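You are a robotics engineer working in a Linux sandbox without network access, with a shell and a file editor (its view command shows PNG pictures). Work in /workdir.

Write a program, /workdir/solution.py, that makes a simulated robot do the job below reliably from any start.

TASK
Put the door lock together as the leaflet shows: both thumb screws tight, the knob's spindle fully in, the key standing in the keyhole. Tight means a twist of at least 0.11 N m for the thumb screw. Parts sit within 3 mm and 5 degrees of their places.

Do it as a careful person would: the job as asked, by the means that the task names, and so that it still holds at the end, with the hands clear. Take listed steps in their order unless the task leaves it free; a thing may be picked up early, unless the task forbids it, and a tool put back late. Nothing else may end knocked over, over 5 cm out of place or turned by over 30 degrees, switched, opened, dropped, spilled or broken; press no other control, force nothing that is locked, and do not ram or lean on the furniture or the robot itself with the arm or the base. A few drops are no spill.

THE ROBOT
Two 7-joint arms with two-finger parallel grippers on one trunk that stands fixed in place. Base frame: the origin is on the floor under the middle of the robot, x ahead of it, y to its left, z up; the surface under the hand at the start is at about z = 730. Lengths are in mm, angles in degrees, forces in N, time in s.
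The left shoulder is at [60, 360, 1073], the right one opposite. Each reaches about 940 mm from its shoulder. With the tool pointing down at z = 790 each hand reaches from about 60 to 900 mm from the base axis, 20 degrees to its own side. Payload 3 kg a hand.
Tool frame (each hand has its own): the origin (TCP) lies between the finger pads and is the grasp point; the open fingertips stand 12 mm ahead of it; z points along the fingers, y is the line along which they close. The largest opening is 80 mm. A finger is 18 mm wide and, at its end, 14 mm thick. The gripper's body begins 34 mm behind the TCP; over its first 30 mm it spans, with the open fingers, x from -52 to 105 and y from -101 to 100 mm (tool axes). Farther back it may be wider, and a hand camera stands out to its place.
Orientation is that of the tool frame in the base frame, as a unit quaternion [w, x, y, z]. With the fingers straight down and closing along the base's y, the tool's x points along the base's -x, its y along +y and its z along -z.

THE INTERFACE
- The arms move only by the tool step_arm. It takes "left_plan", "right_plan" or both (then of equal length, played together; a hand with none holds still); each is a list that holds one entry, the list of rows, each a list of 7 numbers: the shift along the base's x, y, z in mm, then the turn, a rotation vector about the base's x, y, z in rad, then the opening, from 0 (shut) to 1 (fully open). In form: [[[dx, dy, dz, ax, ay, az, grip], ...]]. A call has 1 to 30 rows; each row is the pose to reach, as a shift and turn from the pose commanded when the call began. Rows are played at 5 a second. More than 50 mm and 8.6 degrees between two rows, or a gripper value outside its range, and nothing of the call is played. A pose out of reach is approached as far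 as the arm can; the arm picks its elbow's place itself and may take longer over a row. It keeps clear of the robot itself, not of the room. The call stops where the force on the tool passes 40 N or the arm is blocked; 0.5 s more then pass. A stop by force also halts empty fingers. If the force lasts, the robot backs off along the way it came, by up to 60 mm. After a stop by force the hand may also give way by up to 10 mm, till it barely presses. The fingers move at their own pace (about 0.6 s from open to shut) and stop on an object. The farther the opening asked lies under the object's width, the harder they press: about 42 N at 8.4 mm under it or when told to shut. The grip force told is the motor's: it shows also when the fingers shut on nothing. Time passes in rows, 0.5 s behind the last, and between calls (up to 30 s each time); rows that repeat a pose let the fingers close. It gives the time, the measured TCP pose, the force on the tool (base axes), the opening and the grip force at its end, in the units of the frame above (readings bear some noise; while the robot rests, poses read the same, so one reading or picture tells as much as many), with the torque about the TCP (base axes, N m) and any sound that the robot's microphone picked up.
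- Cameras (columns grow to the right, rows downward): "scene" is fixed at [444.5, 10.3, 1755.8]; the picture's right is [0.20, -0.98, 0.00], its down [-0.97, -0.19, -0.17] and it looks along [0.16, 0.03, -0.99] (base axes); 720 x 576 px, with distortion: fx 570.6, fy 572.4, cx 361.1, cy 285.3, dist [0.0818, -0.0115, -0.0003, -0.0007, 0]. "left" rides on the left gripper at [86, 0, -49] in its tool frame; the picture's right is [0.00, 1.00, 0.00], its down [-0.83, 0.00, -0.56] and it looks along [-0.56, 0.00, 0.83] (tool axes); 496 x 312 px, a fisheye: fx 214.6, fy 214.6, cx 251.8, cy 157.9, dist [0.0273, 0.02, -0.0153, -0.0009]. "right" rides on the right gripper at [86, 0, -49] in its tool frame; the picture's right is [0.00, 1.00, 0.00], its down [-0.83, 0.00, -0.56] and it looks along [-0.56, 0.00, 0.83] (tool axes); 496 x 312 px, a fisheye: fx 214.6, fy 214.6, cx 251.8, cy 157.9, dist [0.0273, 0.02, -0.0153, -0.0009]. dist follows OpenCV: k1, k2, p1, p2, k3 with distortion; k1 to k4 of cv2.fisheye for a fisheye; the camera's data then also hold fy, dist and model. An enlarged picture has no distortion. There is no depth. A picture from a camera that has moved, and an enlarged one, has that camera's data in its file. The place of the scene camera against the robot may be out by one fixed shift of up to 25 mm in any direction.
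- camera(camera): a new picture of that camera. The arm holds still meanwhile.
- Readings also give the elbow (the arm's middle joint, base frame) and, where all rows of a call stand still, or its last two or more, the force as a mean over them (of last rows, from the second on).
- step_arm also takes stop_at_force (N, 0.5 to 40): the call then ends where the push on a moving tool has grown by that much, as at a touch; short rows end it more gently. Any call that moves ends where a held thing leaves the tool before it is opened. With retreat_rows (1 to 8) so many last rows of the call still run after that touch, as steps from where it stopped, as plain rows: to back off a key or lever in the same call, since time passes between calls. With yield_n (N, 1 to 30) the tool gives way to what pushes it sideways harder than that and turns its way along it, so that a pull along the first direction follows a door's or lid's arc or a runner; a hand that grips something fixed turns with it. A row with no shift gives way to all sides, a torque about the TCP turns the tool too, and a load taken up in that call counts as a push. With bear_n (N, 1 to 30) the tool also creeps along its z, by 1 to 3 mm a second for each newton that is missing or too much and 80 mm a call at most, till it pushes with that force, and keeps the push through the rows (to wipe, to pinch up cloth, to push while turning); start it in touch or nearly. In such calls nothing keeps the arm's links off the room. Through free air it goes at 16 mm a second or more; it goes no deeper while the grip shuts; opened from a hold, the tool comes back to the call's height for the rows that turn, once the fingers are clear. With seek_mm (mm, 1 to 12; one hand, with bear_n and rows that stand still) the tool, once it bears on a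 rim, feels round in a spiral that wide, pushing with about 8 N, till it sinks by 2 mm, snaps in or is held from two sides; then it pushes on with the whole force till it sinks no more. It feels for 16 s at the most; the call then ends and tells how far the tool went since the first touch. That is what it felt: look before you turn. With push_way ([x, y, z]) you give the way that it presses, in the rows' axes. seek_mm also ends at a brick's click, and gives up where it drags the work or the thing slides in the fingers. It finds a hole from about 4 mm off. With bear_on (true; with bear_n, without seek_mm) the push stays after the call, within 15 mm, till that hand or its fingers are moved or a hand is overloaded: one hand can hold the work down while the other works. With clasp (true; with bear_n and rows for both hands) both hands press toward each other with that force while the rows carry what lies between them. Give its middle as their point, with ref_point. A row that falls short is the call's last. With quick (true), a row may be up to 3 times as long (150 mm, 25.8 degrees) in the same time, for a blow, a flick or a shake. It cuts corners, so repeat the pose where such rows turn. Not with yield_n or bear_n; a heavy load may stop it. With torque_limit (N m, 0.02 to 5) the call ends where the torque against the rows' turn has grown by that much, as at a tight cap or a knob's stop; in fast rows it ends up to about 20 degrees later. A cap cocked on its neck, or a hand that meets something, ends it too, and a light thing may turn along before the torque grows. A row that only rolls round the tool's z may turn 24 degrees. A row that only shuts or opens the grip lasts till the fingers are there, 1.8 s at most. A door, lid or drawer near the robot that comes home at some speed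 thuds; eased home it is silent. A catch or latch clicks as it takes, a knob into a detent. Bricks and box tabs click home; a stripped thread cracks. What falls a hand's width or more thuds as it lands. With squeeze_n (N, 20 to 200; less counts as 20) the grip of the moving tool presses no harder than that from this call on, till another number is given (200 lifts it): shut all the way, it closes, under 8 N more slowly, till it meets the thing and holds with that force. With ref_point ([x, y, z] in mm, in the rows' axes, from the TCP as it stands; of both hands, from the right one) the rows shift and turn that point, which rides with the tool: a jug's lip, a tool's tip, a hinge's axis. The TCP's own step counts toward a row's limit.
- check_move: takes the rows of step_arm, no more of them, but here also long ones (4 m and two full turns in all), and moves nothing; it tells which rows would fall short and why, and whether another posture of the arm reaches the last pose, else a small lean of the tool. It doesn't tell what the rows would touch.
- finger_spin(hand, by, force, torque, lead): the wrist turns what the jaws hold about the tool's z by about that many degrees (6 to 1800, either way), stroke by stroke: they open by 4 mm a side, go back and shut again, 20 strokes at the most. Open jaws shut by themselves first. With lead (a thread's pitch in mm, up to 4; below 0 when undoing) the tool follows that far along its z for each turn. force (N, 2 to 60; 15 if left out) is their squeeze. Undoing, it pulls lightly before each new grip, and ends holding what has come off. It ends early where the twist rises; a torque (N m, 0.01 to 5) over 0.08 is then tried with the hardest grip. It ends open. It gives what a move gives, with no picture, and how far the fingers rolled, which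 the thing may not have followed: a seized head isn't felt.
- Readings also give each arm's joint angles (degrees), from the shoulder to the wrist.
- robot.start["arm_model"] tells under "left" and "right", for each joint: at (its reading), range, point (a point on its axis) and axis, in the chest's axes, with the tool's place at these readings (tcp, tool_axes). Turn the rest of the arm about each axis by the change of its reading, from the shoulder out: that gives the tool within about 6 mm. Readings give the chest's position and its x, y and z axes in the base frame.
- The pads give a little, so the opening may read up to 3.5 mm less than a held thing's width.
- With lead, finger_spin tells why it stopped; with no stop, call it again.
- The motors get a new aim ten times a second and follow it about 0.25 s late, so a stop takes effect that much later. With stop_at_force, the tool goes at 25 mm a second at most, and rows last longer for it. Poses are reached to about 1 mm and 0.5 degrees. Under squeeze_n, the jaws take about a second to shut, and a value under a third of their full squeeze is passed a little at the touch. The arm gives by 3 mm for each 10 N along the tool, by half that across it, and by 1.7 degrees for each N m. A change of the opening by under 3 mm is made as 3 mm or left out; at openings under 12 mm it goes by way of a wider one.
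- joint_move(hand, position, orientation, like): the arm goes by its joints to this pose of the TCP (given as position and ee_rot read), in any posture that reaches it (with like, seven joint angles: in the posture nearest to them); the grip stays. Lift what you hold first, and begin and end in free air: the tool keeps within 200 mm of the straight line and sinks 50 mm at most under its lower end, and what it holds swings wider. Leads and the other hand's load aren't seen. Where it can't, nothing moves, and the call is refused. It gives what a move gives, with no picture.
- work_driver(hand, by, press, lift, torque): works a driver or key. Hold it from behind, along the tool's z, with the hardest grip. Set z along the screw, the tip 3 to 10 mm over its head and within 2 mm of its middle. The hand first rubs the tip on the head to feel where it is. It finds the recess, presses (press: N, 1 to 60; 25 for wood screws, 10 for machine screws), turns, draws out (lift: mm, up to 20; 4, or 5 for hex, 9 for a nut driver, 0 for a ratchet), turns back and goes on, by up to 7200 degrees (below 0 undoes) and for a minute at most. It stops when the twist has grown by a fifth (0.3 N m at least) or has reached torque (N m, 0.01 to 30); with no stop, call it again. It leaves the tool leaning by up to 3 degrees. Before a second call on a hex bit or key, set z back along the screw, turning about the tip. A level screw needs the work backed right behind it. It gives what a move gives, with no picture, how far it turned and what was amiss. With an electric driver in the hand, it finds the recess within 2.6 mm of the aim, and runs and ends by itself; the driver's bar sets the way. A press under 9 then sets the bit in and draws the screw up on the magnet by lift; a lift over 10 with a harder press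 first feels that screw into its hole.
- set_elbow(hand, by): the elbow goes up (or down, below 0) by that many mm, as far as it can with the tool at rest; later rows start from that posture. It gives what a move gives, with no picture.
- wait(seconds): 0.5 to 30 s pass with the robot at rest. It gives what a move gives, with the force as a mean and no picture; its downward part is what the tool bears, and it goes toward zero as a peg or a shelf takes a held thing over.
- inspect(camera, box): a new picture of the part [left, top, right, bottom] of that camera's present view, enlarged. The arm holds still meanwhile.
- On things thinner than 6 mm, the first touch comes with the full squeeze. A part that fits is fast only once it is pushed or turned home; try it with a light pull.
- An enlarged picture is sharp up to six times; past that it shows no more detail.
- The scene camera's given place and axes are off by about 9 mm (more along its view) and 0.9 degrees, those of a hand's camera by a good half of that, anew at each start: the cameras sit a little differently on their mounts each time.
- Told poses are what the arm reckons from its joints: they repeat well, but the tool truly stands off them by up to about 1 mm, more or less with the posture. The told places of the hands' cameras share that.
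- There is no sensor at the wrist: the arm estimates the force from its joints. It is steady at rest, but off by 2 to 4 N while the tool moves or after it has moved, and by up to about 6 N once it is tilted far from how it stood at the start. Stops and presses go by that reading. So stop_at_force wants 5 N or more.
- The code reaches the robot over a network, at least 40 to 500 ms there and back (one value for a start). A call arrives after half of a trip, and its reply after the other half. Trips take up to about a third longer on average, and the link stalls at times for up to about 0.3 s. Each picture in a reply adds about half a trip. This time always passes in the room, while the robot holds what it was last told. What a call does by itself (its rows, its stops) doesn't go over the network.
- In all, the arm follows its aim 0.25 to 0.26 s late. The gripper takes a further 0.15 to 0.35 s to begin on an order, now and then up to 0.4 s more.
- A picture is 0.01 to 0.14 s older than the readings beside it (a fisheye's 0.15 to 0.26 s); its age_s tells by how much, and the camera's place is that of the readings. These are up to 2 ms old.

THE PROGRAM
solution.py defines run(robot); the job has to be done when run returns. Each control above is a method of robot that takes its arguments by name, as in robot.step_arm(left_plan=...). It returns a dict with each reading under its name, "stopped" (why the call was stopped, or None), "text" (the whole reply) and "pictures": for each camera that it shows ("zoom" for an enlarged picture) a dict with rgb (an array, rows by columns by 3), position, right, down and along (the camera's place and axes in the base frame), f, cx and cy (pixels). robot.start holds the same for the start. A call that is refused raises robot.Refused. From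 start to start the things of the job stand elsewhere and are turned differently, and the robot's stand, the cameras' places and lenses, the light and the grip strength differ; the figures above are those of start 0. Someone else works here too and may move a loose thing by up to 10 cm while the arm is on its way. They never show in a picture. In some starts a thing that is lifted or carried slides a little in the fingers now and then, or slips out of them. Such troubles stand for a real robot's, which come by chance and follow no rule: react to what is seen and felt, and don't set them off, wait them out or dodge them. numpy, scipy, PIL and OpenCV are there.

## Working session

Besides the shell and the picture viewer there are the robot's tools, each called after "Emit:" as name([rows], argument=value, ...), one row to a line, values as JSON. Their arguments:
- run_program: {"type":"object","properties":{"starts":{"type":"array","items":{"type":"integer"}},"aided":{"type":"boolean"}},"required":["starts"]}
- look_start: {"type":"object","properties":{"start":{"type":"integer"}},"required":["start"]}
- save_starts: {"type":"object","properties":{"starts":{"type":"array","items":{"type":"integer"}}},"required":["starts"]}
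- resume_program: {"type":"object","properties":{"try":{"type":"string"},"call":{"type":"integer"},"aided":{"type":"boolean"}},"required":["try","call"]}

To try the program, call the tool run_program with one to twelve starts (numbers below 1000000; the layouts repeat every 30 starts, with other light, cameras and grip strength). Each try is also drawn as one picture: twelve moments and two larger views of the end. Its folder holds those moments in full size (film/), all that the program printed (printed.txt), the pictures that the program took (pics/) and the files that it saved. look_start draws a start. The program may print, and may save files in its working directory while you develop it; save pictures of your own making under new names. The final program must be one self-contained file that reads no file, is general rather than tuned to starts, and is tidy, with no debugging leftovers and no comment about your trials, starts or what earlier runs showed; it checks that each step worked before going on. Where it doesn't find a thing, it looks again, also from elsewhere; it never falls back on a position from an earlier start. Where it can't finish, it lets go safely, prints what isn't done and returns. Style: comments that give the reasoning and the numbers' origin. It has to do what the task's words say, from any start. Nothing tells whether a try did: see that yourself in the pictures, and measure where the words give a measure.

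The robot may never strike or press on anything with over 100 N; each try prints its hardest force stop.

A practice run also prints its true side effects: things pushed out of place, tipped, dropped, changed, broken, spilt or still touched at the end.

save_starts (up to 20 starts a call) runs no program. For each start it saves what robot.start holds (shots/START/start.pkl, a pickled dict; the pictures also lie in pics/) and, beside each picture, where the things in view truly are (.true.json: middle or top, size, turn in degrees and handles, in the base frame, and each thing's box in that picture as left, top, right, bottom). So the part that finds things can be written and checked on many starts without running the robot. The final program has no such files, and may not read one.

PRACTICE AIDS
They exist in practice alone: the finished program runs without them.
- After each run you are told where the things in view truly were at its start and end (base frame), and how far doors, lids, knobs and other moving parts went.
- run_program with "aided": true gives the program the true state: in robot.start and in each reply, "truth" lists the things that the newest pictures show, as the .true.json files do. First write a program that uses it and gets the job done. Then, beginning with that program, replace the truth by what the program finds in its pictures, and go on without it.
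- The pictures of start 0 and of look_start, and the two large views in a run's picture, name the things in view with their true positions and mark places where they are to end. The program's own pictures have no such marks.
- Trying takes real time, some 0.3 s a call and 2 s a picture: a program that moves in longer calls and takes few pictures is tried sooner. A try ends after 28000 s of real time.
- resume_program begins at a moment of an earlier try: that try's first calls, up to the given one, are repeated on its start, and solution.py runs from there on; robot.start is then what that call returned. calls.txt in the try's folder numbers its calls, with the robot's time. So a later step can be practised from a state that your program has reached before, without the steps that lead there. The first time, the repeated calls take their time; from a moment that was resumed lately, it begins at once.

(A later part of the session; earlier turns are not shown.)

```bash
cd /workdir && cat dev/p6_find.py
```

```text
# ----------------------------------------------------------------------------
# Getting about, and finding things on the table.
# ----------------------------------------------------------------------------

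SURE = 0.42  # a fit with less support than this is not trusted
LEVEL = (2, 2, 0.7, 0.3, 0.3, 2)  # how far off a level thing may be where a chart puts it
ASKEW = (3, 3, 5, 6, 6, 2.5)  # and one that may lean on another
# The knob on its side rests on its dome and on the spindle's end.
KNOB_LYING = pose(z=23.1, pitch=70.5) @ pose(z=-57)
# How each thing usually lies: (pose over the table, how far off that may be).
USUAL = {"lever": [(pose(z=20), LEVEL)], "thumb screw": [(pose(z=27), LEVEL)], "key": [(pose(z=6), LEVEL)],
         "cover": [(pose(z=12), ASKEW), (pose(), LEVEL)], "knob": [(pose(), LEVEL), (KNOB_LYING, ASKEW)]}
# The holders' places for their parts.
SLOTS = {"screw holder": [("thumb screw", pose(-75, 0, 27)), ("thumb screw", pose(-30, 0, 27)), ("key", pose(15, 0, 6))],
         "lever holder": [("lever", pose(x, -30.3, 20, 90)) for x in (-55, 0, 55)]}
AREA = 480, 1000, -680, 680  # the part of the room that the hands reach


def tumbled(kind):
    """The ways in which a fallen thing comes to rest: low, on a face of its hull that lies under its middle."""
    hull, middle, downs = ConvexHull(kind.shape.points), kind.skin.mean(0), [np.array([0, 0, -1])]
    depths = -(hull.equations @ np.r_[middle, 1])
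    for k in np.argsort(depths):
        down = hull.equations[k, :3]
        if depths[k] < 2.5 * depths.min() and (hull.equations @ np.r_[middle + depths[k] * down, 1]).max() < 0.3:
            if len(kind.turns) > 1:
                down = np.array([math.hypot(*down[:2]), 0, down[2]])
            if max(down @ other for other in downs) < 0.88:
                downs.append(down)
                yield kind.shape.resting(-down)


def fill(chart, points, margin, value):
    """Allows or forbids the chart's cells within margin of the points' hull."""
    mask = np.zeros(chart.allowed.shape, np.uint8)
    hull = cv2.convexHull(np.int32(np.rint((points[:, :2] - chart.origin) / chart.CELL)))
    cv2.fillConvexPoly(mask, hull, 1)
    if margin:
        cv2.polylines(mask, [hull], True, int(margin > 0), 2 * round(abs(margin) / chart.CELL))
    chart.allowed[mask > 0] = value


def table_outline(chart):
    """The hull of the large patches of wood."""
    wood = chart.level(2)[-1]
    wood = cv2.morphologyEx(np.uint8(cv2.blur(np.float32(wood), (5, 5)) > 70), cv2.MORPH_OPEN, np.ones((9, 9)))
    patches = cv2.findContours(cv2.morphologyEx(wood, cv2.MORPH_CLOSE, np.ones((3, 3))), cv2.RETR_EXTERNAL,
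                               cv2.CHAIN_APPROX_SIMPLE)[0]
    largest = max(map(cv2.contourArea, patches))
    cells = np.vstack([patch for patch in patches if cv2.contourArea(patch) > 0.3 * largest])
    return cv2.convexHull(np.float32(cells * chart.CELL + chart.origin))


def find_leaflet(chart, outline):
    """The leaflet stands at the back and faces the robot; its foot is all that is needed."""
    chart.allowed[:] = False
    fill(chart, outline[:, 0], 0, True)
    chart.allowed[:, :chart.size[0] // 2] = False
    foot = Shape(grey=[placed(pose(roll=90), prism([(0, 0), (11, 0), (11, 30)], -210, 210))])
    T = chart.candidates(foot, pose(), 1, 3, (-45, 45))[0][1]
    return measure(LEAFLET, T, chart.views, (3, 10, 0.1, 0.1, 0.1, 1), frame=T).T


def mounting_from(arm, pads, cases, table):
    """The camera's mounting, and the case's pose, that explain these (view, fit) pairs best.
    The fingers, whose place in the tool is known, fix its shift; the case, which has to
    stay where it is when seen from all sides, fixes its turn."""
    old, case = arm.mounting, cases[0][1].T if cases else np.eye(4)
    # No fit is taken for better than the arm's own reckoning: 0.15 mm between postures.
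    sights = [(view, fit, frame, np.linalg.cholesky(np.linalg.inv(
        np.linalg.inv(fit.information + 1e-3 * np.eye(6)) + np.diag(np.repeat(floor, 3) ** 2))).T)
        for group, frame, floor in ((pads, MOUNT, (0.05, 0.03)), (cases, pose(*apply(case, CASE.middle)), (0.15, 0.05)))
        for view, fit in group]

    def lying(x):
        return pose(*case[:2, 3], table) @ nudge(x[6:]) @ pose(yaw=yaw_of(case))

    def misfit(x):
        rows = [x / [4, 4, 7, 0.35, 0.35, 0.35, 50, 50, 2, 0.15, 0.15, 20]]
        for view, fit, frame, root in sights:
            seen = view.told @ old @ inv(view.told @ nudge(x[:6])) @ (np.eye(4) if frame is MOUNT else lying(x))
            rows.append(root @ twist(inv(frame) @ seen @ inv(fit.T) @ frame))
        return np.concatenate(rows)

    x = least_squares(misfit, np.r_[twist(old), np.zeros(6)], loss="soft_l1").x
    return nudge(x[:6]), lying(x)


class Motion:
    """Moves one hand at a time over what stands on the table."""

    def __init__(self, robot):
        self.robot = robot
        self.arms = [Arm(robot, "left"), Arm(robot, "right")]
        self.bench = Bench(self.arms, 730.0)

    def park(self, arm):
        """Out of the other arm's way and out of its pictures."""
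        goal = hand_at((470, arm.side * 480, 1060), -arm.side * 60)
        if gap(arm.T, goal, FINGER_POINTS) > 10:
            self.travel(arm, goal)

    def use(self, arm):
        for other in self.arms:
            if other is not arm:
                self.park(other)

    def travel(self, arm, goal, opening=None):
        """Up, across and down to goal, 18 mm over what is known: that also clears any flat-lying part
        that has been moved. A load follows the ground at that height, so that it would not fall far."""
        points, way = arm.outline(), [arm.T, *arm.between(arm.T, goal, 15)]
        heights = np.array([T[2, 3] + self.bench.depth(apply(T, points), 20, [arm.load]) + 18 for T in way])
        arm.opening = opening or arm.opening
        if not arm.load:
            start, end = (arm.within_reach(raised(T, max(0, heights.max() - T[2, 3]))) for T in (arm.T, goal))
            return arm.reach(start, end, goal)
        heights[[0, -1]] = np.maximum(heights[[0, -1]], (arm.T[2, 3], goal[2, 3]))
        steps = np.arange(len(way))
        heights = (heights - 10 * np.abs(steps[:, None] - steps)).max(1)
        way = [arm.within_reach(raised(T, height - T[2, 3])) for T, height in zip(way, heights)]
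        arm.follow(arm.line(way[0], step=30) + way[1:-1:2] + [way[-1], *arm.between(way[-1], goal, 30), goal])


class Sight(Motion):
    """Finds out where things are."""

    def __init__(self, robot):
        super().__init__(robot)
        self.case = None

    def occluders(self, points, skip):
        return [(other.shape, other.T) for other in self.bench.near(points, 90, [skip])]

    def locate(self, thing, views, spread, tries=2):
        """Measures a thing anew; tells whether the views showed it."""
        fit = measure(thing.shape, thing.T, views, spread, self.occluders(thing.points, thing), tries=tries)
        if fit.support > SURE:
            self.settle(thing, fit.T)
        return fit.support > SURE

    def lock(self):
        """What shows of the lock: the case, till the cover is on."""
        return next((cover for cover in self.bench.all("cover") if cover.seat is not None), self.case)

    def settle(self, thing, T):
        """Notes a thing's pose. What has been put together moves as one."""
        thing.T = T
        if thing is self.lock():
            self.case.T = T if thing is self.case else T @ inv(thing.seat)
            for part in self.bench.things:
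                if part.seat is not None:
                    part.T = self.case.T @ part.seat

    def stands(self, arm, point, headings, distance, oblique):
        """For each heading (from the way that the arm points) a free pose whose camera has the point before it."""
        azimuth = arm.roll(pose(*point) @ DOWN)[1]
        # (lean, where in the picture, how far): from straight above, then more and more from the side.
        ways = [(23, -0.2, 1), (34, 0, 1), (0, -0.2, 1), (0, 0.1, 1.15), (-18, 0.1, 1.3), (-25, 0.1, 1.7)]
        for heading in headings:
            for lean, row, far in ways[2:3] * oblique + ways:
                T = hand_at((0, 0, 0), azimuth + heading, lean)
                T = pose(*(point - apply(T @ MOUNT, far * distance * np.array([0, row, 1])))) @ T
                # 100 mm over the table is above the key, the tallest part.
                if (arm.spare(T) > 5 and T[2, 3] > self.bench.table + 100
                        and self.bench.depth(apply(T, arm.outline()), 25) < -15):
                    yield T
                    break

    def nearer_arm(self, point):
        return min(self.arms, key=lambda arm: norm(point - arm.shoulder))

    def close_views(self, points, count=1, distance=200, arm=None, widest=0.7, oblique=False):
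        """Pictures of these points from count sides."""
        middle = (points.min(0) + points.max(0)) / 2
        arm, views = arm or self.nearer_arm(middle), []
        self.use(arm)
        headings = -arm.side * np.array([0, 180, 90, -90, 135, 45])
        for T in itertools.islice(self.stands(arm, middle, headings, distance, oblique), count):
            self.travel(arm, T, OPEN)
            views += arm.look(points, widest)
        return views

    def survey(self, arm, x=650):
        """The arm's half of the table from two stands 400 mm above it, the camera looking straight down."""
        self.use(arm)
        views, T = [], hand_at((0, 0, 0), 180, 34.2)
        for y in (420, 140):
            self.travel(arm, pose(*(np.array([x, arm.side * y, self.bench.table + 400]) - apply(T, MOUNT[:3, 3]))) @ T, OPEN)
            views += [arm.window(np.array(middle), 0.33) for middle in itertools.product((-0.3, 0.3), (-0.5, 0.1))]
        arm.wood = np.median(np.vstack([hues(view.tone[::8, ::8]).reshape(-1, 2) for view in views]), 0)
        return views

    def see_fingers(self, arm):
        """A first calibration of the camera on the hand's own fingers; gives the views and their fits."""
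        self.travel(arm, hand_at((600, arm.side * 430, 1000), 0))
        shots = []
        for width in (20, 50, 80):
            arm.open_to(width)
            view = arm.own_view(arm.look(apply(arm.T, np.r_[finger_points(width + 8), [(15, 0, -36)]]), 2)[0])
            view.blockers = []
            solids = [placed(T, solid) for T in finger_poses(arm.width) for solid in FINGER]
            shots.append((view, Shape(grey=[*solids, PALM_SOLID])))
        for spread in ((3.5, 3.5, 7, 0.3, 0.3, 0.3), (1, 1, 1.5, 0.3, 0.3, 0.3)):
            pads = [(view, measure(shape, np.eye(4), [view], spread, frame=MOUNT)) for view, shape in shots]
            arm.mounting = mounting_from(arm, pads, [], 0)[0]
        return shots

    def calibrate(self, arm, shots):
        """Completes the camera's calibration on the case, seen from three sides."""
        views = self.close_views(self.case.points, 3, 215, arm)
        for spread in ((3, 3, 2, 0.5, 0.5, 1.5), (0.8, 0.8, 0.8, 0.4, 0.4, 0.5)):
            pads = [(view, measure(shape, np.eye(4), [view], (1, 1, 1.5, 0.3, 0.3, 0.3), frame=MOUNT)) for view, shape in shots]
            cases = [(view, measure(CASE, self.case.T, [view], spread, tries=3)) for view in views]
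            cases = [(view, fit) for view, fit in cases if fit.support > SURE]
            if not cases:
                return False
            arm.mounting, self.case.T = mounting_from(arm, pads, cases, self.bench.table)
        return len(cases) > 1

    def open_chart(self, views, area=AREA, skip=None):
        """A chart in which the table's free parts are allowed."""
        chart = Chart(views, self.bench.table, area)
        self.mask(chart, skip)
        return chart

    def mask(self, chart, skip=None, only=None):
        chart.allowed[:] = False
        fill(chart, self.bench.outline[:, 0], 4, True)
        for thing in self.bench.things:
            if thing is not skip and (only is None or thing.name in only):
                fill(chart, thing.points, 0, False)

    def sightings(self, chart, name, rests, count, thing=None):
        """(score, pose, spread) of the likeliest places of a thing, the best first. The score adds
        the match in the chart to the share of its edges that the pictures themselves show."""
        shape, found = KINDS[name].shape, []
        for rest, spread in rests:
            rolls = tilt_of(rest) < 5 and name in ("thumb screw", "knob")
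            for match, T in chart.candidates(shape, rest, count, 3 if spread is ASKEW else 1, (0, 1 if rolls else 360)):
                others = self.occluders(apply(T, shape.points), thing)
                fit = measure(shape, T, chart.views, spread, others)
                if spread is ASKEW:
                    fit = measure(shape, fit.T, chart.views, np.multiply(spread, 0.4), others)
                found.append((match + fit.support, fit.T, spread))
        return sorted(found, key=lambda entry: -entry[0])

    def confirm(self, name, sightings, thing=None, sides=1):
        """The pose of that sighting which a close look bears out best, or None."""
        shape, best = KINDS[name].shape, Fit(None, SURE + 0.12, None, 0)
        twins = [other for other in self.bench.all(name) if other is not thing]
        sightings = [entry for entry in sightings if entry[0] > 0.65 and all(
            norm(apply(entry[1], shape.middle) - other.middle) > 6 for other in twins)]
        for _, T, spread in sightings[:4]:
            if best.support < 0.68:
                points = apply(T, shape.points)
                views = self.close_views(np.r_[points - 12, points + 12], sides)
                others = self.occluders(points, thing)
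                fit = measure(shape, T, views, np.multiply(spread, 0.7), others, tries=3)
                if spread is ASKEW:
                    fit = measure(shape, fit.T, views, np.multiply(spread, 0.3), others)
                if name in ("follower", "spring"):
                    fit = best_yaw(shape, fit.T, views, others)
                best = max(best, fit, key=lambda entry: entry.support)
        return best.T

    def add(self, name, T):
        self.bench.things.append(Thing(name, T))
        return self.bench.things[-1]

    def find_holder(self, chart, name):
        """Wood on wood shows poorly, so a holder is told by the parts that it carries."""
        part, slots = SLOTS[name][0][0], [T for kind, T in SLOTS[name] if kind != "key"]
        shape, holder = KINDS[part].shape, KINDS[name].shape
        if part == "lever":
            guesses = [T @ inv(slot) for _, T, _ in self.sightings(chart, part, USUAL[part], 4)[:2] for slot in slots]
        else:
            guesses = [T @ pose(yaw=turn) for _, T, _ in self.sightings(chart, name, [(pose(), LEVEL)], 3) for turn in (0, 180)]
        scored = []
        for T in guesses:
            fit = measure(holder, T, chart.views, (2, 2, 0.3, 0.1, 0.1, 1), [(shape, T @ slot) for slot in slots])
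            fits = [measure(shape, fit.T @ slot, chart.views, LEVEL, [(holder, fit.T)]) for slot in slots]
            scored.append((fit.support + 2 * np.mean([f.support for f in fits]), fit.T, [f.T for f in fits]))
        _, T, poses = max(scored, key=lambda entry: entry[0])
        self.add(name, T)
        for (kind, slot), found in itertools.zip_longest(SLOTS[name], poses):
            self.add(kind, T @ slot if found is None else found)

    def find_cover_holder(self, chart):
        """It may lie mostly under the cover. What the cover hides then speaks neither for nor against a place."""
        cover = self.bench.all("cover")[0]
        chart.allowed[:] = False
        fill(chart, cover.points, 8, True)
        hidden = chart.allowed.copy()
        self.mask(chart)
        for maps in (chart.level(height) for height in range(2, 20, 4)):
            maps[:, hidden] = maps[:, chart.allowed].mean(1)[:, None]
        self.mask(chart, cover)
        # Only the holder can keep all of the cover off the table.
        if cover.points[:, 2].min() > self.bench.table + 12:
            chart.allowed[:] = False
            fill(chart, cover.middle[None], 60, True)
        fits = [measure(COVER_HOLDER, T, chart.views, LEVEL, self.occluders(apply(T, COVER_HOLDER.points), None))
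                for _, T in chart.candidates(COVER_HOLDER, pose(), 12)]
        self.add("cover holder", max(fits, key=lambda fit: (fit.support - 0.2) * math.sqrt(fit.count)).T)

    def find_case(self, views):
        chart = Chart(views, self.bench.table, AREA)
        self.bench.things, self.bench.outline = [], table_outline(chart)
        self.add("leaflet", find_leaflet(chart, self.bench.outline))
        # Till the cameras are calibrated, their pictures do not agree; so each is searched alone.
        found = [entry for arm in self.arms for entry in self.sightings(
            self.open_chart([view for view in views if view.arm is arm]), "case", [(pose(), LEVEL)], 2)]
        return [T for _, T, _ in sorted(found, key=lambda entry: -entry[0])]

    def find_parts(self, views):
        """All things but the case, the large and plain ones first, so that they are not taken for small ones."""
        chart = self.open_chart(views)
        self.add("cover", self.sightings(chart, "cover", USUAL["cover"], 3)[0][1])
        for name in SLOTS:
            self.mask(chart)
            self.find_holder(chart, name)
        for name in ("knob", "dead bolt", "latch bolt", "follower", "spring"):
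            # A bolt may lie half under the cover.
            self.mask(chart, self.bench.all("cover")[0] if "bolt" in name else None)
            T = self.confirm(name, self.sightings(chart, name, USUAL.get(name, [(pose(), LEVEL)]), 5))
            if T is not None:
                self.add(name, T)
        self.find_cover_holder(chart)

    def overview(self, point):
        """A chart's worth of pictures of the 170 mm around point, from two sides."""
        ring = np.c_[circle(170, *point[:2]), np.full(20, self.bench.table)]
        area = np.c_[np.mgrid[-3:4, -3:4].reshape(2, -1).T * 55 + point[:2], np.full(49, self.bench.table)]
        views = self.close_views(np.r_[ring, area], 2, 330, widest=0.36)
        return views, (point[0] - 180, point[0] + 180, point[1] - 180, point[1] + 180)

    def spots(self, chart, name, thing):
        """Poses at the few different places where the chart shows the thing best, in any lie and at any
        height up to the screw holder's. Places on the other parts, and far from the last one, come later."""
        kind, found, chosen = KINDS[name], [], []
        self.mask(chart, only=["leaflet"])
        rests = [pose(), *(tumbled(kind) if kind.spans else [])]
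        for rest, height in itertools.product(rests, (0, 9, 22, 36)):
            for match, T in chart.candidates(kind.shape, raised(rest, height), 4, 2):
                middle = apply(T, kind.shape.middle)
                taken = any(other.depth(middle[None] * [1, 1, 0], 5) > 0 for other in self.bench.things
                            if other is not thing and other.kind.grasps and other is not self.case and other.seat is None)
                found.append((match - 0.25 * taken - (norm(middle - thing.middle) / 1500 if thing else 0), middle, T))
        for _, middle, T in sorted(found, key=lambda entry: -entry[0]):
            if len(chosen) < 3 and all(norm((middle - other)[:2]) > 25 for other in chosen):
                chosen.append(middle)
                yield T

    def examine(self, name, T, thing):
        """The best fit of a thing that lies about at T, in whatever way, from three sides."""
        shape, bench = KINDS[name].shape, self.bench
        middle, extent = apply(T, shape.middle), shape.radius + 22
        around = np.array([(*(middle[:2] + offset), bench.table + z) for offset in circle(extent, n=8) for z in (0, 35)])
        views = self.close_views(around, 3, max(200, 2.2 * extent), oblique=True)
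        others = self.occluders(around, thing)
        twins = [other.middle for other in bench.all(name) if other is not thing]

        def merit(fit):
            points = apply(fit.T, KINDS[name].skin)
            if points[:, 2].min() < bench.table - 3 or any(norm(apply(fit.T, shape.middle) - twin) < 2 for twin in twins):
                return -1
            return fit.evidence * (1 if bench.depth(points, 3, [thing]) > -3 else 0.8)  # things do not hover

        if not views:
            return Fit(T, 0, None, 0)
        fits = [measure(shape, start, views, (2, 2, 2, 6, 6, 6), others)
                for start in [T, *(any_poses(shape, views, middle, bench.table, others, 24) if name != "case" else [])]]
        for keep, spread in ((10, (1.5, 1.5, 1.5, 5, 5, 5)), (5, (1, 1, 1, 3, 3, 3))):
            fits = [max(fit, measure(shape, fit.T, views, spread, others), key=merit) for fit in sorted(fits, key=merit)[-keep:]]
        if name in ("follower", "spring"):
            fits += [best_yaw(shape, fit.T, views, others) for fit in fits]
        best = max(fits, key=merit)
        log('examined', name, middle, '->', apply(best.T, shape.middle), 'tilt', round(tilt_of(best.T)), 's', round(best.support, 2), [round(merit(f), 1) for f in fits])
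        return best if merit(best) > 0 else Fit(T, 0, None, 0)

    def search(self, name, thing=None):
        """Looks for a thing that was not found, or has been moved or dropped: at and near its last
        place, then all over the table from other stands than at first. Gives its pose, or None."""
        def guesses(near):
            rests = near and self.bench.depth(thing.points, 1, [thing]) > -3
            if rests:
                yield thing.T
            views, area = self.overview(thing.middle) if near else (
                [view for arm in self.arms for view in self.survey(arm, 700)], AREA)
            yield from self.spots(Chart(views, self.bench.table, area), name, thing)
            if near and not rests:
                yield thing.T

        best = Fit(None, SURE + 0.08, None, 0)
        for near in (True, False) if thing else (False,):
            for T in guesses(near):
                fit = self.examine(name, T, thing)
                best = fit if fit.support > SURE + 0.08 and fit.evidence > best.evidence else best
                if best.support > 0.6:
                    break
            if best.T is not None:
                return best.T
        return None

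    def find_again(self, thing):
        T = self.confirm(thing.name, [(1, thing.T, LEVEL)], thing, 2) if thing is self.lock() else None
        T = self.search(thing.name, thing) if T is None else T
        if T is None:
            raise Stuck(f"the {thing.name} cannot be found")
        log('found again', thing.name, apply(T, thing.shape.middle), 'tilt', round(tilt_of(T)), 'moved', round(gap(T, thing.T, thing.kind.skin)))
        self.settle(thing, T)
```

```bash
cd /workdir && cat dev/p7_hands.py dev/p8_job.py
```

```text
# ----------------------------------------------------------------------------
# Handling.
# ----------------------------------------------------------------------------


class Hands(Sight):
    """Takes things, puts them down and puts them into the lock."""

    subject = None  # the thing in work

    def check_hold(self, arm):
        """Measures how the load lies in the fingers. It can only slide and turn between the pads."""
        thing = arm.load
        if not arm.holds():
            raise Trouble(f"the {thing.name} has left the fingers")
        own = [arm.own_view(view) for view in arm.look(np.r_[thing.points - 3, thing.points + 3])]
        others = [(other.shape, inv(arm.T) @ other.T) for other in self.bench.near(thing.points, 5, [thing])
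                  if other.depth(thing.points, 6) > 0]
        near, far, frame = (0.5, 0.4, 0.5, 0.6, 1.2, 1.2), (3, 0.7, 3, 1.5, 7, 4), pose(z=6)
        fit = measure(thing.shape, arm.hold, own, near, others, frame, 1)
        slid = measure(thing.shape, arm.hold, own, far, others, frame, 3)
        if gap(slid.T, fit.T, thing.kind.skin) > 1:
            slid = measure(thing.shape, slid.T, own, near, others, frame, 1)
            fit = slid if slid.support > fit.support + 0.06 else fit
        if fit.support < SURE:
            raise Trouble(f"the {thing.name} does not show in the fingers")
        if thing.name == "knob" and not others:
            fit.T = best_yaw(SPINDLE, fit.T, own, [(KNOB, fit.T)], 90).T
        arm.hold, thing.T = fit.T, arm.T @ fit.T

    def check_lock(self, arm, spread):
        """Measures where the lock stands, if the load lets enough of it show."""
        lock = self.lock()
        fit = measure(lock.shape, lock.T, arm.look(lock.points, 0.55), spread, self.occluders(lock.points, lock))
        if fit.support > SURE:
            self.settle(lock, fit.T)
        elif fit.count > 150:
            raise Trouble("the lock is not where it was")

    def trim(self, arm, goal, keys):
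        """The pose next to goal that puts keys (tool frame) best. The arm moves in whole
        millimetres and half degrees, so the choice is among those steps from where it stands."""
        turn = np.rint(2 * twist(goal @ inv(arm.T))[3:]) / 2
        options = []
        for yaw in (0, -0.5, 0.5):
            T = pose(*arm.T[:3, 3]) @ nudge(np.r_[0, 0, 0, turn + [0, 0, yaw]]) @ pose(*-arm.T[:3, 3]) @ arm.T
            T = pose(*np.rint((apply(goal, keys) - apply(T, keys)).mean(0))) @ T
            options.append((np.square(apply(goal, keys) - apply(T, keys))[:, :2].sum() + 0.04 * abs(yaw), T))
        return min(options, key=lambda option: option[0])[1]

    def reach_around(self, thing, move):
        """Looks at the thing from two heights on the way down, and brings the open fingers around it."""
        arm, grasp, planned, self.subject = move.arm, move.grasp, thing.T, thing
        self.use(arm)
        low = max(28, thing.points[:, 2].max() + 8 + TIP - (thing.T @ grasp.T)[2, 3])
        tilt = 0.3 if tilt_of(thing.T) < 1.5 and thing.name != "cover" else 1.5
        views = []
        for height, spread in ((low + 85, (3, 3, 2.5 * tilt, tilt, tilt, 3)), (low, (1, 1, 1, tilt, tilt, 1.5))):
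            self.travel(arm, arm.within_reach(raised(thing.T @ grasp.T, height)), min(OPEN, move.opening + 20))
            views += arm.look(np.r_[thing.points - 8, thing.points + 8])
            if not self.locate(thing, views, spread, 3) or gap(thing.T, planned, thing.kind.skin) > 7:
                raise Trouble(f"the {thing.name} is not where it was")
        goal = self.trim(arm, thing.T @ grasp.T, np.array([(0, -10, 8), (0, 10, 8)]))
        arm.opening = move.opening
        arm.play(arm.between(arm.T, raised(goal, low)) + [raised(goal, low)] * 3)
        if arm.go(goal, step=5, stop_at_force=8) and arm.T[2, 3] > goal[2, 3] + 1.5:
            raise Trouble(f"the fingers met something on the way down to the {thing.name}")

    def take(self, thing, move):
        """Grips the thing, lifts it a little and sees how it lies in the fingers."""
        arm, grasp = move.arm, move.grasp
        self.reach_around(thing, move)
        hold = inv(arm.T) @ thing.T
        arm.open_to(0)
        if not -4.5 < arm.width - grasp.width < 1.5 or arm.width < 0.2:
            raise Trouble(f"the fingers closed to {arm.width:.1f} mm, not on the {thing.name}")
        # Closing has centred it between the pads, and a round thing also in their grooves.
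        x, y, _ = apply(hold @ grasp.T, [0, 0, 6])
        arm.grab(thing, pose(-x if thing.kind.axis and not grasp.leans else 0, -y) @ hold)
        thing.seat = None
        arm.reach(raised(arm.T, 14), step=4)
        arm.reach(raised(arm.T, max(0, self.bench.depth(thing.points, 2, [thing]) + 8)), step=6)
        self.check_hold(arm)

    def let_go(self, arm, width, side=1.5):
        arm.load = None
        arm.open_to(width + 2 * side)
        if tilt_of(arm.T) < 132:  # a hand that lies flat has the thing over its fingers
            arm.reach(arm.T @ pose(z=-28), step=6)
        self.rise(arm)

    def rise(self, arm):
        """Straight up, till the fingers are well over the thing in work."""
        arm.reach(raised(arm.T, np.clip(self.subject.points[:, 2].max() + 8 + TIP - arm.T[2, 3], 30, 60)), step=8)

    def set_down(self, move):
        """Puts the load on the table at the move's goal. If it is to tip over there, sees how it has come to lie."""
        arm, thing, tips = move.arm, move.arm.load, tilt_of(move.goal) > 1
        if tips:  # here the hand's pose has to be as planned, not the thing's
            move.goal = move.goal @ move.grasp.T @ arm.hold
            move.goal = raised(move.goal, max(0, self.bench.table - apply(move.goal, thing.shape.points)[:, 2].min()))
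        self.travel(arm, raised(move.goal, 20) @ inv(arm.hold))
        self.check_hold(arm)
        goal = raised(move.goal, move.drop) @ inv(arm.hold)
        arm.reach(raised(goal, 18))
        if arm.go(goal, step=3, stop_at_force=7) and arm.holds() and arm.T[2, 3] > goal[2, 3] + 3.5:
            self.add("something", pose(*apply(move.goal, thing.shape.middle)[:2], self.bench.table))
            raise Trouble(f"something lies where the {thing.name} was to go")
        self.settle(thing, move.goal)
        self.let_go(arm, move.grasp.width, 3)
        if tips:
            self.find_again(thing)

    def insert(self, move, seat):
        """Lowers the load into its seat (a pose in the case's frame), still holding it. Where it
        lands on something, it is lifted, measured anew and tried again, then a little to each side."""
        arm, thing = move.arm, move.arm.load

        def tool(height, aside=(0, 0)):
            return raised(self.case.T @ pose(*aside) @ seat, height) @ inv(arm.hold)

        def check(spread):
            self.check_hold(arm)
            self.check_lock(arm, spread)

        clear = max(0, self.bench.depth(apply(self.case.T @ seat, thing.kind.skin), 4, [thing])) + 4
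        self.travel(arm, arm.within_reach(tool(clear + 15)))
        check((2, 2, 1, 0.15, 0.15, 1))
        for aside in ((0, 0), (0, 0), (0.8, 0), (-0.8, 0), (0, 0.8), (0, -0.8)):
            arm.reach(tool(clear), step=15)
            check((0.4, 0.4, 0.4, 0.1, 0.1, 0.3))
            held = Grasp(inv(arm.hold), move.grasp.width)
            if gap(held.T, move.grasp.T, FINGER_POINTS) > 1.5:
                release = self.bench.release(arm, thing, held, self.case.T @ seat, thing.kind.drops)
                if not release:
                    raise Trouble(f"the {thing.name} has slid too far in the fingers")
                move.drop = release[1]
            goal = self.trim(arm, tool(move.drop, aside), apply(arm.hold, thing.kind.keys))
            arm.go(raised(goal, round(arm.T[2, 3] - goal[2, 3])))
            stopped = arm.go(goal, step=2, stop_at_force=7)
            check((0.6, 0.6, 0.4, 0.1, 0.1, 0.5))
            over = apply(inv(self.case.T) @ thing.T, thing.kind.keys) - apply(seat, thing.kind.keys)
            log('insert', bool(stopped), over.round(1).tolist(), arm.force)
            if over[:, 2].max() < move.drop + 1.3:
                return
            arm.reach(raised(arm.T, max(0, clear - over[:, 2].min())), step=4)
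        raise Trouble(f"the {thing.name} does not go in")


# ----------------------------------------------------------------------------
# The job.
# ----------------------------------------------------------------------------

# A screw meets its thread with the tip 18.8 mm up, and is home at 14.5 mm. The thread is M5 x 0.8.
THREAD, HOME, PITCH = 18.8, 14.5, 0.8
TIGHT = 0.13  # N m: a fifth over the 0.11 asked for, and just under where the pads slip on the head
# The leaflet's steps: each part with its seat in the case's frame.
STEPS = [("dead bolt", pose(27.7, -13, FLOOR)), *(("lever", pose(*PIVOT, FLOOR + 2.85 * k)) for k in (1, 2, 3)),
         ("latch bolt", pose(52.3, 34.1, FLOOR)), ("follower", pose(*HUB, FLOOR)), ("spring", pose(*SPRING_PIN, FLOOR)),
         ("cover", pose(z=RIM)), *(("thumb screw", pose(*at, THREAD - 0.5)) for at in BOSSES),
         ("knob", pose(*HUB, 6.1)), ("key", pose(*KEYHOLE, FLOOR))]


class Job(Hands):
    def __init__(self, robot):
        super().__init__(robot)
        self.done = 0  # how many of the steps

    def persist(self, step, *arguments):
        """Repeats a step till it tells that it is done; after trouble, finds out how things stand first."""
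        troubled, last = False, "it does not come right"
        for _ in range(10):
            try:
                if troubled:
                    self.recover()
                troubled = False
                if step(*arguments):
                    return
            except Trouble as trouble:
                troubled, last = True, trouble
                log('TROUBLE', trouble)
                print(f"Trying again: {trouble}.")
        raise Stuck(last)

    def put_away(self, arm):
        """Sets the load down on a free place near by."""
        thing = arm.load
        arm.reach(raised(arm.T, max(0, self.bench.depth(thing.points, 2, [thing]) + 8)), step=5)
        held = Move(0, arm, Grasp(inv(arm.hold), arm.gripped + 1), 0)
        move = (thing.kind.lies is None and self.bench.detour(thing, [held], thing.middle)) or self.bench.righting(thing, [held])
        if not move:
            raise Stuck(f"there is no place to set the {thing.name} down")
        self.set_down(move)

    def recover(self):
        """Empties the hands, then makes sure of the thing in work and of the lock."""
        for arm in self.arms:
            if arm.holds():
                self.put_away(arm)
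            elif arm.T[2, 3] < self.bench.table + 150:
                arm.load = None
                arm.open_to(max(arm.width + 5, arm.opening))
                arm.go(raised(arm.T, 40), step=8)
            arm.load = None
        for thing in dict.fromkeys([self.lock(), self.subject]):
            if thing:
                self.find_again(thing)

    def get_bearings(self):
        """Calibrates both cameras and finds the things."""
        self.case, self.bench.things, shots, views = None, [], {}, []
        for arm in self.arms:
            self.use(arm)
            shots[arm] = self.see_fingers(arm)
            views += self.survey(arm)
        self.case, heights = self.add("case", self.find_case(views)[0]), []
        for arm in self.arms[::-1]:
            if not self.calibrate(arm, shots[arm]):
                self.case = None
                raise Trouble("the case does not show from near by")
            heights.append(self.case.T[2, 3])
            log('calibrated', arm.name, twist(arm.mounting), self.case.T[:3, 3], yaw_of(self.case.T))
        self.bench.table = float(np.mean(heights))
        self.find_parts(views)
        return True

    def set_aside(self, thing, place):
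        """Takes a loose part off another, or out of the room that the work at place needs."""
        bench = self.bench
        bench.reserved = Thing("workplace", place)
        move = bench.detour(thing, bench.takes(thing), thing.middle) or bench.righting(thing, bench.takes(thing))
        bench.reserved = None
        if not move:
            raise Stuck(f"there is no place to set the {thing.name} aside")
        log('== aside', thing.name, move.arm.name, move.goal[:3, 3], 'cost', round(move.cost, 1))
        self.take(thing, move)
        self.set_down(move)

    def find_missing(self):
        """Searches again for a part that the first look missed; it may lie under the cover."""
        missing = [name for name in LOOSE if not self.bench.all(name)]
        if missing:
            T = self.search(missing[0])
            if T is None:
                self.set_aside(self.bench.all("cover")[0], self.bench.all("cover")[0].T)
                T = self.search(missing[0])
            if T is None:
                raise Stuck(f"the {missing[0]} cannot be found")
            self.add(missing[0], T)
        return len(missing) < 2

    def make_room(self):
        """Takes the cover off any part that it lies on, and brings the case where both hands reach all of it."""
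        bench, case, cover = self.bench, self.case, self.bench.all("cover")[0]
        place, blocking = bench.workplace(case)
        if place is None:
            raise Stuck("there is no room to work")
        log('workplace', place[:2, 3], yaw_of(place), [b.name for b in blocking])
        if any(cover.depth(thing.points, 0) > 0 for thing in bench.things if thing.name in LOOSE and thing is not cover):
            blocking = [cover]
        if blocking:
            self.set_aside(blocking[0], place)
            return False
        if place is not case.T:
            move = bench.cheapest(case, bench.takes(case)[:10], [place], [0])
            self.take(case, move)
            self.set_down(move)
            self.check_lock(move.arm, (2, 2, 1, 0.15, 0.15, 1))
        return True

    def sits(self, thing, seat):
        """Whether a part is well within the 3 mm and 5 degrees allowed; if so, it is noted as part of the lock."""
        off = twist(inv(self.case.T @ seat) @ thing.T)
        off[5] = wrap(off[5], 360 / len(thing.kind.turns)) * (thing.name != "thumb screw")
        if norm(off[:3]) < 2 and norm(off[3:]) < 3.5:
            thing.seat = seat @ pose(*off[:2], 0, off[5])
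            thing.T = self.case.T @ thing.seat
        return thing.seat is not None

    def install(self, name, seat):
        """One go at a step: the part into its seat, or else to a place where it can be taken better."""
        bench, goals = self.bench, [self.case.T @ seat @ pose(yaw=turn) for turn in KINDS[name].turns]
        loose = [thing for thing in bench.all(name) if thing.seat is None]
        if any(self.sits(thing, seat) for thing in loose):
            return True
        # A part that has ended up on the lock comes first: it is in the way of the others.
        loose = [thing for thing in loose if bench.covers(self.case, self.case.T, [thing])] or loose
        routes = [route for route in ((*bench.route(thing, goals), thing) for thing in loose) if route[0]]
        if not routes:
            raise Stuck(f"no hand can bring the {name} to its place")
        move, final, thing = min(routes, key=lambda route: route[0].cost + 5 * (not route[1]))
        arm = move.arm
        log('==', name, arm.name, final, 'cost', round(move.cost, 1), 'grasp', move.grasp.T[:3, 3], np.round(np.r_[lean_and_heading(move.grasp.T)]), move.opening, move.drop)
        self.take(thing, move)
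        if not final:
            self.set_down(move)
            return False
        if name == "knob":  # only now is it known how the spindle is turned
            move = bench.cheapest(thing, [Move(0, arm, Grasp(inv(arm.hold), move.grasp.width), 0)], goals, [0])
            if not move:
                raise Trouble("the knob cannot be put in as it is held")
        seat = inv(self.case.T) @ move.goal
        self.insert(move, seat)
        self.let_go(arm, move.grasp.width)
        self.check_lock(arm, (0.6, 0.6, 0.5, 0.1, 0.1, 0.5))
        thing.T = self.case.T @ seat
        if not self.locate(thing, arm.look(np.r_[thing.points - 3, thing.points + 3]), (1, 1, 1, 1, 1, 2)):
            raise Trouble(f"the {name} does not show in its seat")
        log('seated', twist(inv(self.case.T @ seat) @ thing.T))
        return self.sits(thing, seat)

    def screw_height(self, arm, screw):
        """Measures how high a screw stands in its hole, from the hand above it."""
        self.check_lock(arm, (2, 2, 0.5, 0.1, 0.1, 1.5))
        views = arm.look(np.r_[screw.points - 4, screw.points + 4])
        fit = measure(SCREW, screw.T, views, (0.2, 0.2, 2.5, 0.3, 0.3, 0.1), self.occluders(screw.points, screw))
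        if fit.support < SURE:
            screw.seat = None
            raise Stuck("a thumb screw has left its hole")
        screw.seat = pose(*screw.seat[:2, 3], (inv(self.case.T) @ fit.T)[2, 3])
        screw.T = self.case.T @ screw.seat
        return screw.seat[2, 3]

    def tighten(self, screw):
        """One go at turning a screw home: done when the wrist has felt the twist and the head is seen to be down."""
        self.subject = screw
        moves = [move for move in self.bench.takes(screw) if not move.grasp.leans]
        if not moves:
            raise Stuck("no hand can reach a thumb screw")
        move = min(moves, key=lambda move: move.cost + abs(move.arm.roll(screw.T @ move.grasp.T)[0]) / 60
                   + norm(move.arm.T[:3, 3] - screw.middle) / 200)
        arm = move.arm
        self.use(arm)
        self.travel(arm, raised(screw.T @ move.grasp.T, 30), 26)
        upright = hand_at((0, 0, 0), lean_and_heading(arm.T)[1])
        height = self.screw_height(arm, screw)
        goal = self.trim(arm, pose(*apply(screw.T, move.grasp.T[:3, 3])) @ upright, np.zeros((1, 3)))
        arm.go(raised(goal, 30))
        if arm.go(goal, step=5, stop_at_force=8) and arm.T[2, 3] > goal[2, 3] + 1.5:
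            raise Trouble("the fingers met something on the way down to a thumb screw")
        # A turn more than it should take; no more, since slipping pads climb off the head.
        left, stopped = 360 * (max(0, height - HOME) / PITCH + 1), None
        while left > 30 and not stopped:
            arm.call("finger_spin", hand=arm.name, by=min(left, 900), lead=PITCH, torque=TIGHT)
            left -= max(arm.reply["fingers rolled"], 90)
            stopped = arm.reply["stopped"]
        felt = "torque asked for" in str(stopped)
        arm.opening = max(arm.width, 24)
        self.rise(arm)
        height = self.screw_height(arm, screw)
        log('screw', height, felt, self.case.T[:2, 3], yaw_of(self.case.T))
        return felt and height < HOME + 1.2

    def run(self):
        for step in (self.get_bearings, self.find_missing, self.make_room):
            self.persist(step)
        self.assemble()

    def assemble(self):
        for name, seat in STEPS[self.done:]:
            save_state(self, self.done)
            self.persist(self.install, name, seat)
            if name == "thumb screw":
                self.persist(self.tighten, min(self.bench.all(name), key=lambda screw: norm(screw.T[:3, 3] - apply(self.case.T, seat[:3, 3]))))
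            self.done += 1

    def withdraw(self):
        """Lets go of what is still held, as low as it will go, and takes both hands away."""
        for arm in self.arms:
            try:
                if arm.holds():
                    arm.go(raised(arm.T, self.bench.table - arm.T[2, 3]), step=4, stop_at_force=7)
                    self.let_go(arm, arm.width, 4)
                arm.load = None
                self.park(arm)
            except Trouble as trouble:
                print(f"While withdrawing: {trouble}.")


def run(robot):
    job = Job(Spy(robot))
    try:
        job.run()
        print("The lock is put together.")
    except Stuck as reason:
        log('STUCK', reason)
        print(f"Stopped, because {reason}. Not done: {', '.join(name for name, _ in STEPS[job.done:])}.")
    finally:
        job.withdraw()
```

```bash
cd /workdir && cat dev/t8.py; echo ------; cat dev/t10.py; echo ------; cat dev/hooks.py dev/ckpt.py; echo -----; cat dev/lib.py; cat dev/mk.sh
```

```text
# plan simulator: found things (cached), perfect hands
exec(open('/workdir/dev/lib.py').read())
OUT=[]
def log(*a): pass
def save_state(*a): pass
class Sim(Job):
    def confirm(s,name,sightings,thing=None,sides=1): return sightings[0][1]
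    def take(s,thing,move):
        move.arm.T=thing.T@move.grasp.T; move.arm.load,move.arm.hold=thing,inv(move.grasp.T); s.t=thing
        OUT.append(f"{thing.name.split()[-1][:3] if 'bolt' not in thing.name else thing.name[:4]}{move.arm.name[0].upper()}{move.cost:.0f}")
    def set_down(s,move): s.settle(move.arm.load,move.goal); OUT[-1]+='>(%d,%d)'%tuple(move.arm.load.middle[:2]); move.arm.load=None
    def insert(s,move,seat): move.arm.load.T=s.case.T@seat
    def let_go(s,arm,*a): arm.load=None
    def check_lock(s,*a): pass
    def locate(s,*a): return True
    def tighten(s,screw):
        screw.seat=pose(*screw.seat[:2,3],HOME); screw.T=s.case.T@screw.seat; return True
Arm.look=lambda *a: []
def found(n):
    S=Sim(FakeRobot(n)); f=f'/workdir/dev/cal/found{n}.pkl'
    if not os.path.exists(f):
        V=survey(n)
        for a,v in zip(S.arms,(V[0],V[-1])): a.mounting,a.wood=v.arm.mounting,v.arm.wood
        for v in V: v.arm=S.arms[v.arm.name=='right']
        S.case=S.add('case',S.find_case(V)[0]); S.find_parts(V)
        pickle.dump((S.bench.outline,[(t.name,t.T) for t in S.bench.things]),open(f,'wb'))
    S.bench.outline,th=pickle.load(open(f,'rb')); S.bench.things=[]
    for name,T in th: S.add(name,T)
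    S.case=S.bench.all('case')[0]; return S
if __name__=='__main__':
  for n in map(int,sys.argv[1:]):
    S=found(n); t0=time.time(); OUT.clear()
    try: S.persist(S.make_room); S.assemble()
    except Stuck as e: OUT.append(f'STUCK {e}')
    print(n,' '.join(OUT),f'[{time.time()-t0:.0f}s]',flush=True)
------
__name__='x'; exec(open('/workdir/dev/t8.py').read())
def fall(thing,T):
    # quasi-static: lower the middle by small rolls
    P=thing.shape.points[ConvexHull(thing.shape.points).vertices]-thing.kind.skin.mean(0); up=T[2,:3].copy(); R=T.copy(); rng=np.random.default_rng(0)
    for it in range(400):
        c=up+rng.normal(0,0.02,(30,3)); c/=np.linalg.norm(c,axis=1,keepdims=True); h=-(P@c.T).min(0)
        if h.min()<-(P@up).min(): up=c[h.argmin()]
    w=T[:3,:3]@up; Q=nudge(np.r_[0,0,0,Rotation.align_vectors([[0,0,1]],[w])[0].as_rotvec(degrees=True)]); m=apply(T,thing.shape.middle)
    N=pose(*m)@Q@pose(*-m)@T; return raised(N,730-apply(N,thing.shape.points)[:,2].min())
class Sim2(Sim):
    def take(s,thing,move):
        Sim.take(s,thing,move); OUT[-1]=f"[t{tilt_of(thing.T):.0f} {move.arm.name[0].upper()}{move.cost:.0f} lean{180-tilt_of(move.arm.T):.0f}>{180-tilt_of(move.goal@move.grasp.T):.0f} d{move.drop}"
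    def set_down(s,move):
        t=move.arm.load; s.settle(t,fall(t,move.goal) if tilt_of(move.goal)>1 else move.goal); OUT[-1]+=f' rel{tilt_of(move.goal):.0f}]'; move.arm.load=None
rng=np.random.default_rng(int(sys.argv[1])); want=sys.argv[3:] 
for n in rng.permutation(30)[:int(sys.argv[2])]:
    S=found(n); S.persist(S.make_room)
    for k,(name,seat) in enumerate(STEPS):
        loose=[t for t in S.bench.all(name) if t.seat is None]; thing=loose[0]
        if name!='cover' and (not want or name.split()[0] in want) and not (name=='lever' and len(loose)>1) and not (name=='thumb screw' and len(loose)>1):
            rests=list(tumbled(thing.kind))[:4]; rest=rests[rng.integers(len(rests))]
            for _ in range(200):
                c=thing.middle+rng.uniform(0,1)*(S.case.middle-thing.middle)+rng.normal(0,25,3)
                T=pose(*c[:2],730,rng.uniform(0,360))@pose(*-apply(rest,thing.shape.middle)[:2])@rest; p=apply(raised(T,1),thing.kind.skin)
                if S.bench.depth(p*[1,1,0]+[0,0,731],1,[thing])<0 and S.bench.inset(p)>0: break
            thing.T=T; S.__class__=Sim2; OUT.clear(); t0=time.time()
            try: S.persist(S.install,name,seat)
            except Stuck as e: OUT.append(f'STUCK {e} t{tilt_of(thing.T):.0f}')
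            print(n,name,' '.join(OUT[:4]+OUT[4:][-1:]),f'{time.time()-t0:.0f}s',flush=True); S.__class__=Sim
        thing.seat=seat if name!='thumb screw' else pose(*seat[:2,3],HOME); thing.T=S.case.T@thing.seat
------
# ---- dev only ----
import pickle, os, time
np.set_printoptions(precision=2, suppress=True, linewidth=200)
LOG = open('log.txt', 'w'); COUNT = [0]; CLOCK = [0]
def log(*a):
    print(f'[{CLOCK[0]:.0f}s c{CALLS[0]}]', *a, file=LOG, flush=True)
CALLS = [0]
class Spy:
    def __init__(s, robot): s._r = robot; s.start = robot.start; s.Refused = robot.Refused
    def __getattr__(s, name):
        f = getattr(s._r, name)
        def g(**kw):
            r = f(**kw); CALLS[0] += 1; CLOCK[0] = r.get('t', CLOCK[0])
            if r.get('truth'): s.truth = r['truth']
            if name == 'finger_spin': log('  keys', [k for k in r if not k.startswith(('left', 'right'))]) if CALLS[0] % 50 == 0 or not hasattr(Spy, 'seen') else 0; Spy.seen = 1
            extra = [l for l in r['text'].split('\n') if not l.startswith(('t:', 'left_', 'right_', 'chest', 'left joints', 'right joints')) and l.strip()]
            if extra and name != 'inspect': log('  !', name, {k: v for k, v in kw.items() if 'plan' not in k}, ' | '.join(extra).replace('; the commanded pose now lies on the row\'s line, as far along as the tool got', '')[:400])
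            return r
        return g
def name_of(shape): return next((k.name for k in KINDS.values() if k.shape is shape), 'other')
_measure = measure
def measure(shape, T, views, spread, others=(), frame=None, tries=2):
    fit = _measure(shape, T, views, spread, others, frame, tries)
    fr = pose(*apply(T, shape.middle)) if frame is None else frame
    COUNT[0] += 1
    sd = np.sqrt(np.diag(np.linalg.inv(fit.information + np.diag(1 / np.square(spread)))))
    log(f'  fit {COUNT[0]} {name_of(shape)} {"hand" if views[0].told is MOUNT else ""} v{len(views)} n{fit.count} s{fit.support:.2f} d', twist(inv(fr) @ fit.T @ inv(T) @ fr), 'sd', sd)
    v = max(views[-4:], key=lambda v: len(v.samples(shape, fit.T, (), 12)[0]) * v.f); im = cv2.resize(v.rgb[:, :, ::-1], None, fx=1.5, fy=1.5, interpolation=cv2.INTER_CUBIC)
    p, d = v.samples(shape, fit.T, others, 5)
    for q in v.pixels(apply(inv(v.camera) @ fit.T, p)): cv2.circle(im, tuple(np.int32(((q + .5) * 1.5 - .5) * 16)), 10, (255, 0, 255), -1, cv2.LINE_AA, 4)
    cv2.putText(im, f'{COUNT[0]} {name_of(shape)} {fit.support:.2f}', (5, 20), 0, 0.7, (255, 0, 0), 2)
    os.makedirs('fits', exist_ok=True); cv2.imwrite(f'fits/{COUNT[0]:03d}.jpg', im)
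    return fit
def true_things(truth, table=730):
    names = {'lock case': 'case', 'lock lever': 'lever', 'square-holed follower': 'follower', 'latch spring': 'spring', 'lock cover': 'cover', 'door knob': 'knob', 'iron key': 'key'}
    out = []
    for t in truth:
        n = names.get(t['name'], t['name'])
        if n not in KINDS: continue
        sh = KINDS[n].shape; z = t['foot_top_z'][0]
        out.append(Thing(n, pose(*t['centre'][:2], z, t['yaw']) @ pose(*-sh.middle[:2])))
    return out
# dev checkpoints: state saved before each step, for resume_program
def save_state(job, tag):
    st=dict(table=job.bench.table, outline=job.bench.outline, things=[(t.name,t.T,t.seat) for t in job.bench.things],
            arms=[(a.mounting,a.wood,a.bias,a.opening) for a in job.arms], calls=CALLS[0], t=CLOCK[0])
    pickle.dump(st,open(f'state_{tag}.pkl','wb')); log('## checkpoint',tag,'call',CALLS[0])
def load_state(job, st):
    job.bench.table, job.bench.outline = st['table'], st['outline']
    for n,T,seat in st['things']: job.add(n,T).seat=seat
    job.case=job.bench.all('case')[0]
    for a,(m,w,b,o) in zip(job.arms,st['arms']): a.mounting,a.wood,a.bias,a.opening=m,w,b,o; a.read(job.robot.start)
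    CALLS[0]=st['calls']
def resumed(robot, start):
    spy=Spy(robot); old=pickle.load(open(start,'rb'))
    spy.start={**old, **robot.start, 'pictures': old['pictures']}
    return spy
-----
import sys,pickle,glob,json,time,types
sys.path.insert(0,'/workdir/dev')
import os
for f in ('p1_geom','p2_view','p3_models','p4_arm','p5_plan','p6_find','p7_hands','p8_job'):
    if os.path.exists(f'/workdir/dev/{f}.py'): exec(compile(open(f'/workdir/dev/{f}.py').read(),f,'exec'))
from montage import montage
np.set_printoptions(precision=2,suppress=True,linewidth=200)
def pics(d,pat='*_zoom.json'):
    out=[]
    for f in sorted(glob.glob(d+'/pics/'+pat)):
        p=json.load(open(f)); p['rgb']=cv2.imread(f[:-4]+'png')[:,:,::-1].copy(); p['file']=f; out.append(p)
    return out
def fakearm(n): return types.SimpleNamespace(name=n,mounting=np.eye(4))
def survey(n,wide=False):
    d=[d for k in ('009','011','012','013') for d in glob.glob(f'/workdir/runs/{k}_start{n}')][0]
    A=[fakearm('left'),fakearm('right')]
    V=[View(p,A[i//10]) for i,p in enumerate(pics(d)) if wide or p['f']>500]
    if os.path.exists(f'/workdir/dev/cal/{n}.pkl'):
        for a,x in zip(A,pickle.load(open(f'/workdir/dev/cal/{n}.pkl','rb'))): a.mounting=nudge(x)
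    for a in A: a.wood=np.median(np.vstack([hues(v.tone[::8,::8]).reshape(-1,2) for v in V if v.arm is a]),0)
    return V
def truth(n):
    out={}
    for c in ('scene','left','right'):
        for x in json.load(open(f'/workdir/shots/{n}/pics/000_{c}.true.json'))['things']: out[(x['name'],tuple(x['centre']))]=x
    return list(out.values())
def draw(v,items,scale=2,label=None,crop=False,dots=True):
    im=cv2.resize(v.rgb[:,:,::-1],None,fx=scale,fy=scale,interpolation=cv2.INTER_CUBIC); U=[]
    for k,(shape,T) in enumerate(items):
        p,d=v.samples(shape,T,[x for j,x in enumerate(items) if j!=k],spacing=4)
        uv=v.pixels(apply(inv(v.camera)@T,p)); U.append(uv)
        for p in uv if dots else []: cv2.circle(im,tuple(np.int32(((p+0.5)*scale-0.5)*16)),10,[(255,0,0),(0,0,255),(0,200,0),(255,0,255)][k%4],-1,cv2.LINE_AA,4)
    if crop and len(U[0]):
        lo=np.maximum(U[0].min(0)-15,0)*scale; hi=(U[0].max(0)+15)*scale; im=im[int(lo[1]):int(hi[1]),int(lo[0]):int(hi[0])].copy()
    if label is not None: cv2.putText(im,str(label),(5,20),0,0.6,(255,0,0),2)
    return im
def true_things(truth):
    names = {'lock case': 'case', 'lock lever': 'lever', 'square-holed follower': 'follower', 'latch spring': 'spring', 'lock cover': 'cover', 'door knob': 'knob', 'iron key': 'key','lock leaflet':'leaflet'}
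    out = []
    for t in truth:
        n = names.get(t['name'], t['name'])
        if n not in KINDS: continue
        sh = KINDS[n].shape; z = t['foot_top_z'][0]
        T=pose(*t['centre'][:2], z, t['yaw']) @ pose(*-sh.middle[:2])
        if n=='leaflet': T=pose(*t['centre'][:2], z, t['yaw']+90) @ pose(*-sh.middle[:2])
        if t['tilt']>2:
            if n=='knob': T=pose(*t['centre'], t['yaw'],t['tilt']) @ pose(*-sh.middle)
            else: T=pose(*t['centre'], t['yaw']) @ pose(*-sh.middle)
        out.append(Thing(n,T))
    return out
class FakeRobot:
    def __init__(s,n): s.start=pickle.load(open(f'/workdir/shots/{n}/start.pkl','rb'))
def plot(B,extra=(),scale=0.45):
    im=np.full((int(700*scale),int(1400*scale),3),255,np.uint8)
    px=lambda P:np.int32(np.c_[700-P[:,1],1150-P[:,0]]*scale)
    if B.outline is not None: cv2.polylines(im,[px(B.outline.reshape(-1,2))],True,(0,150,0))
    for t,c in [(t,(0,0,0)) for t in B.things]+[(t,(0,0,255)) for t in extra]:
        for q in px(t.points): 
            if 0<=q[1]<im.shape[0] and 0<=q[0]<im.shape[1]: im[q[1],q[0]]=c
    return im
#!/bin/bash
cd /workdir; cat "$@" > solution.py; python3 -c "import ast;ast.parse(open('solution.py').read())"
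```

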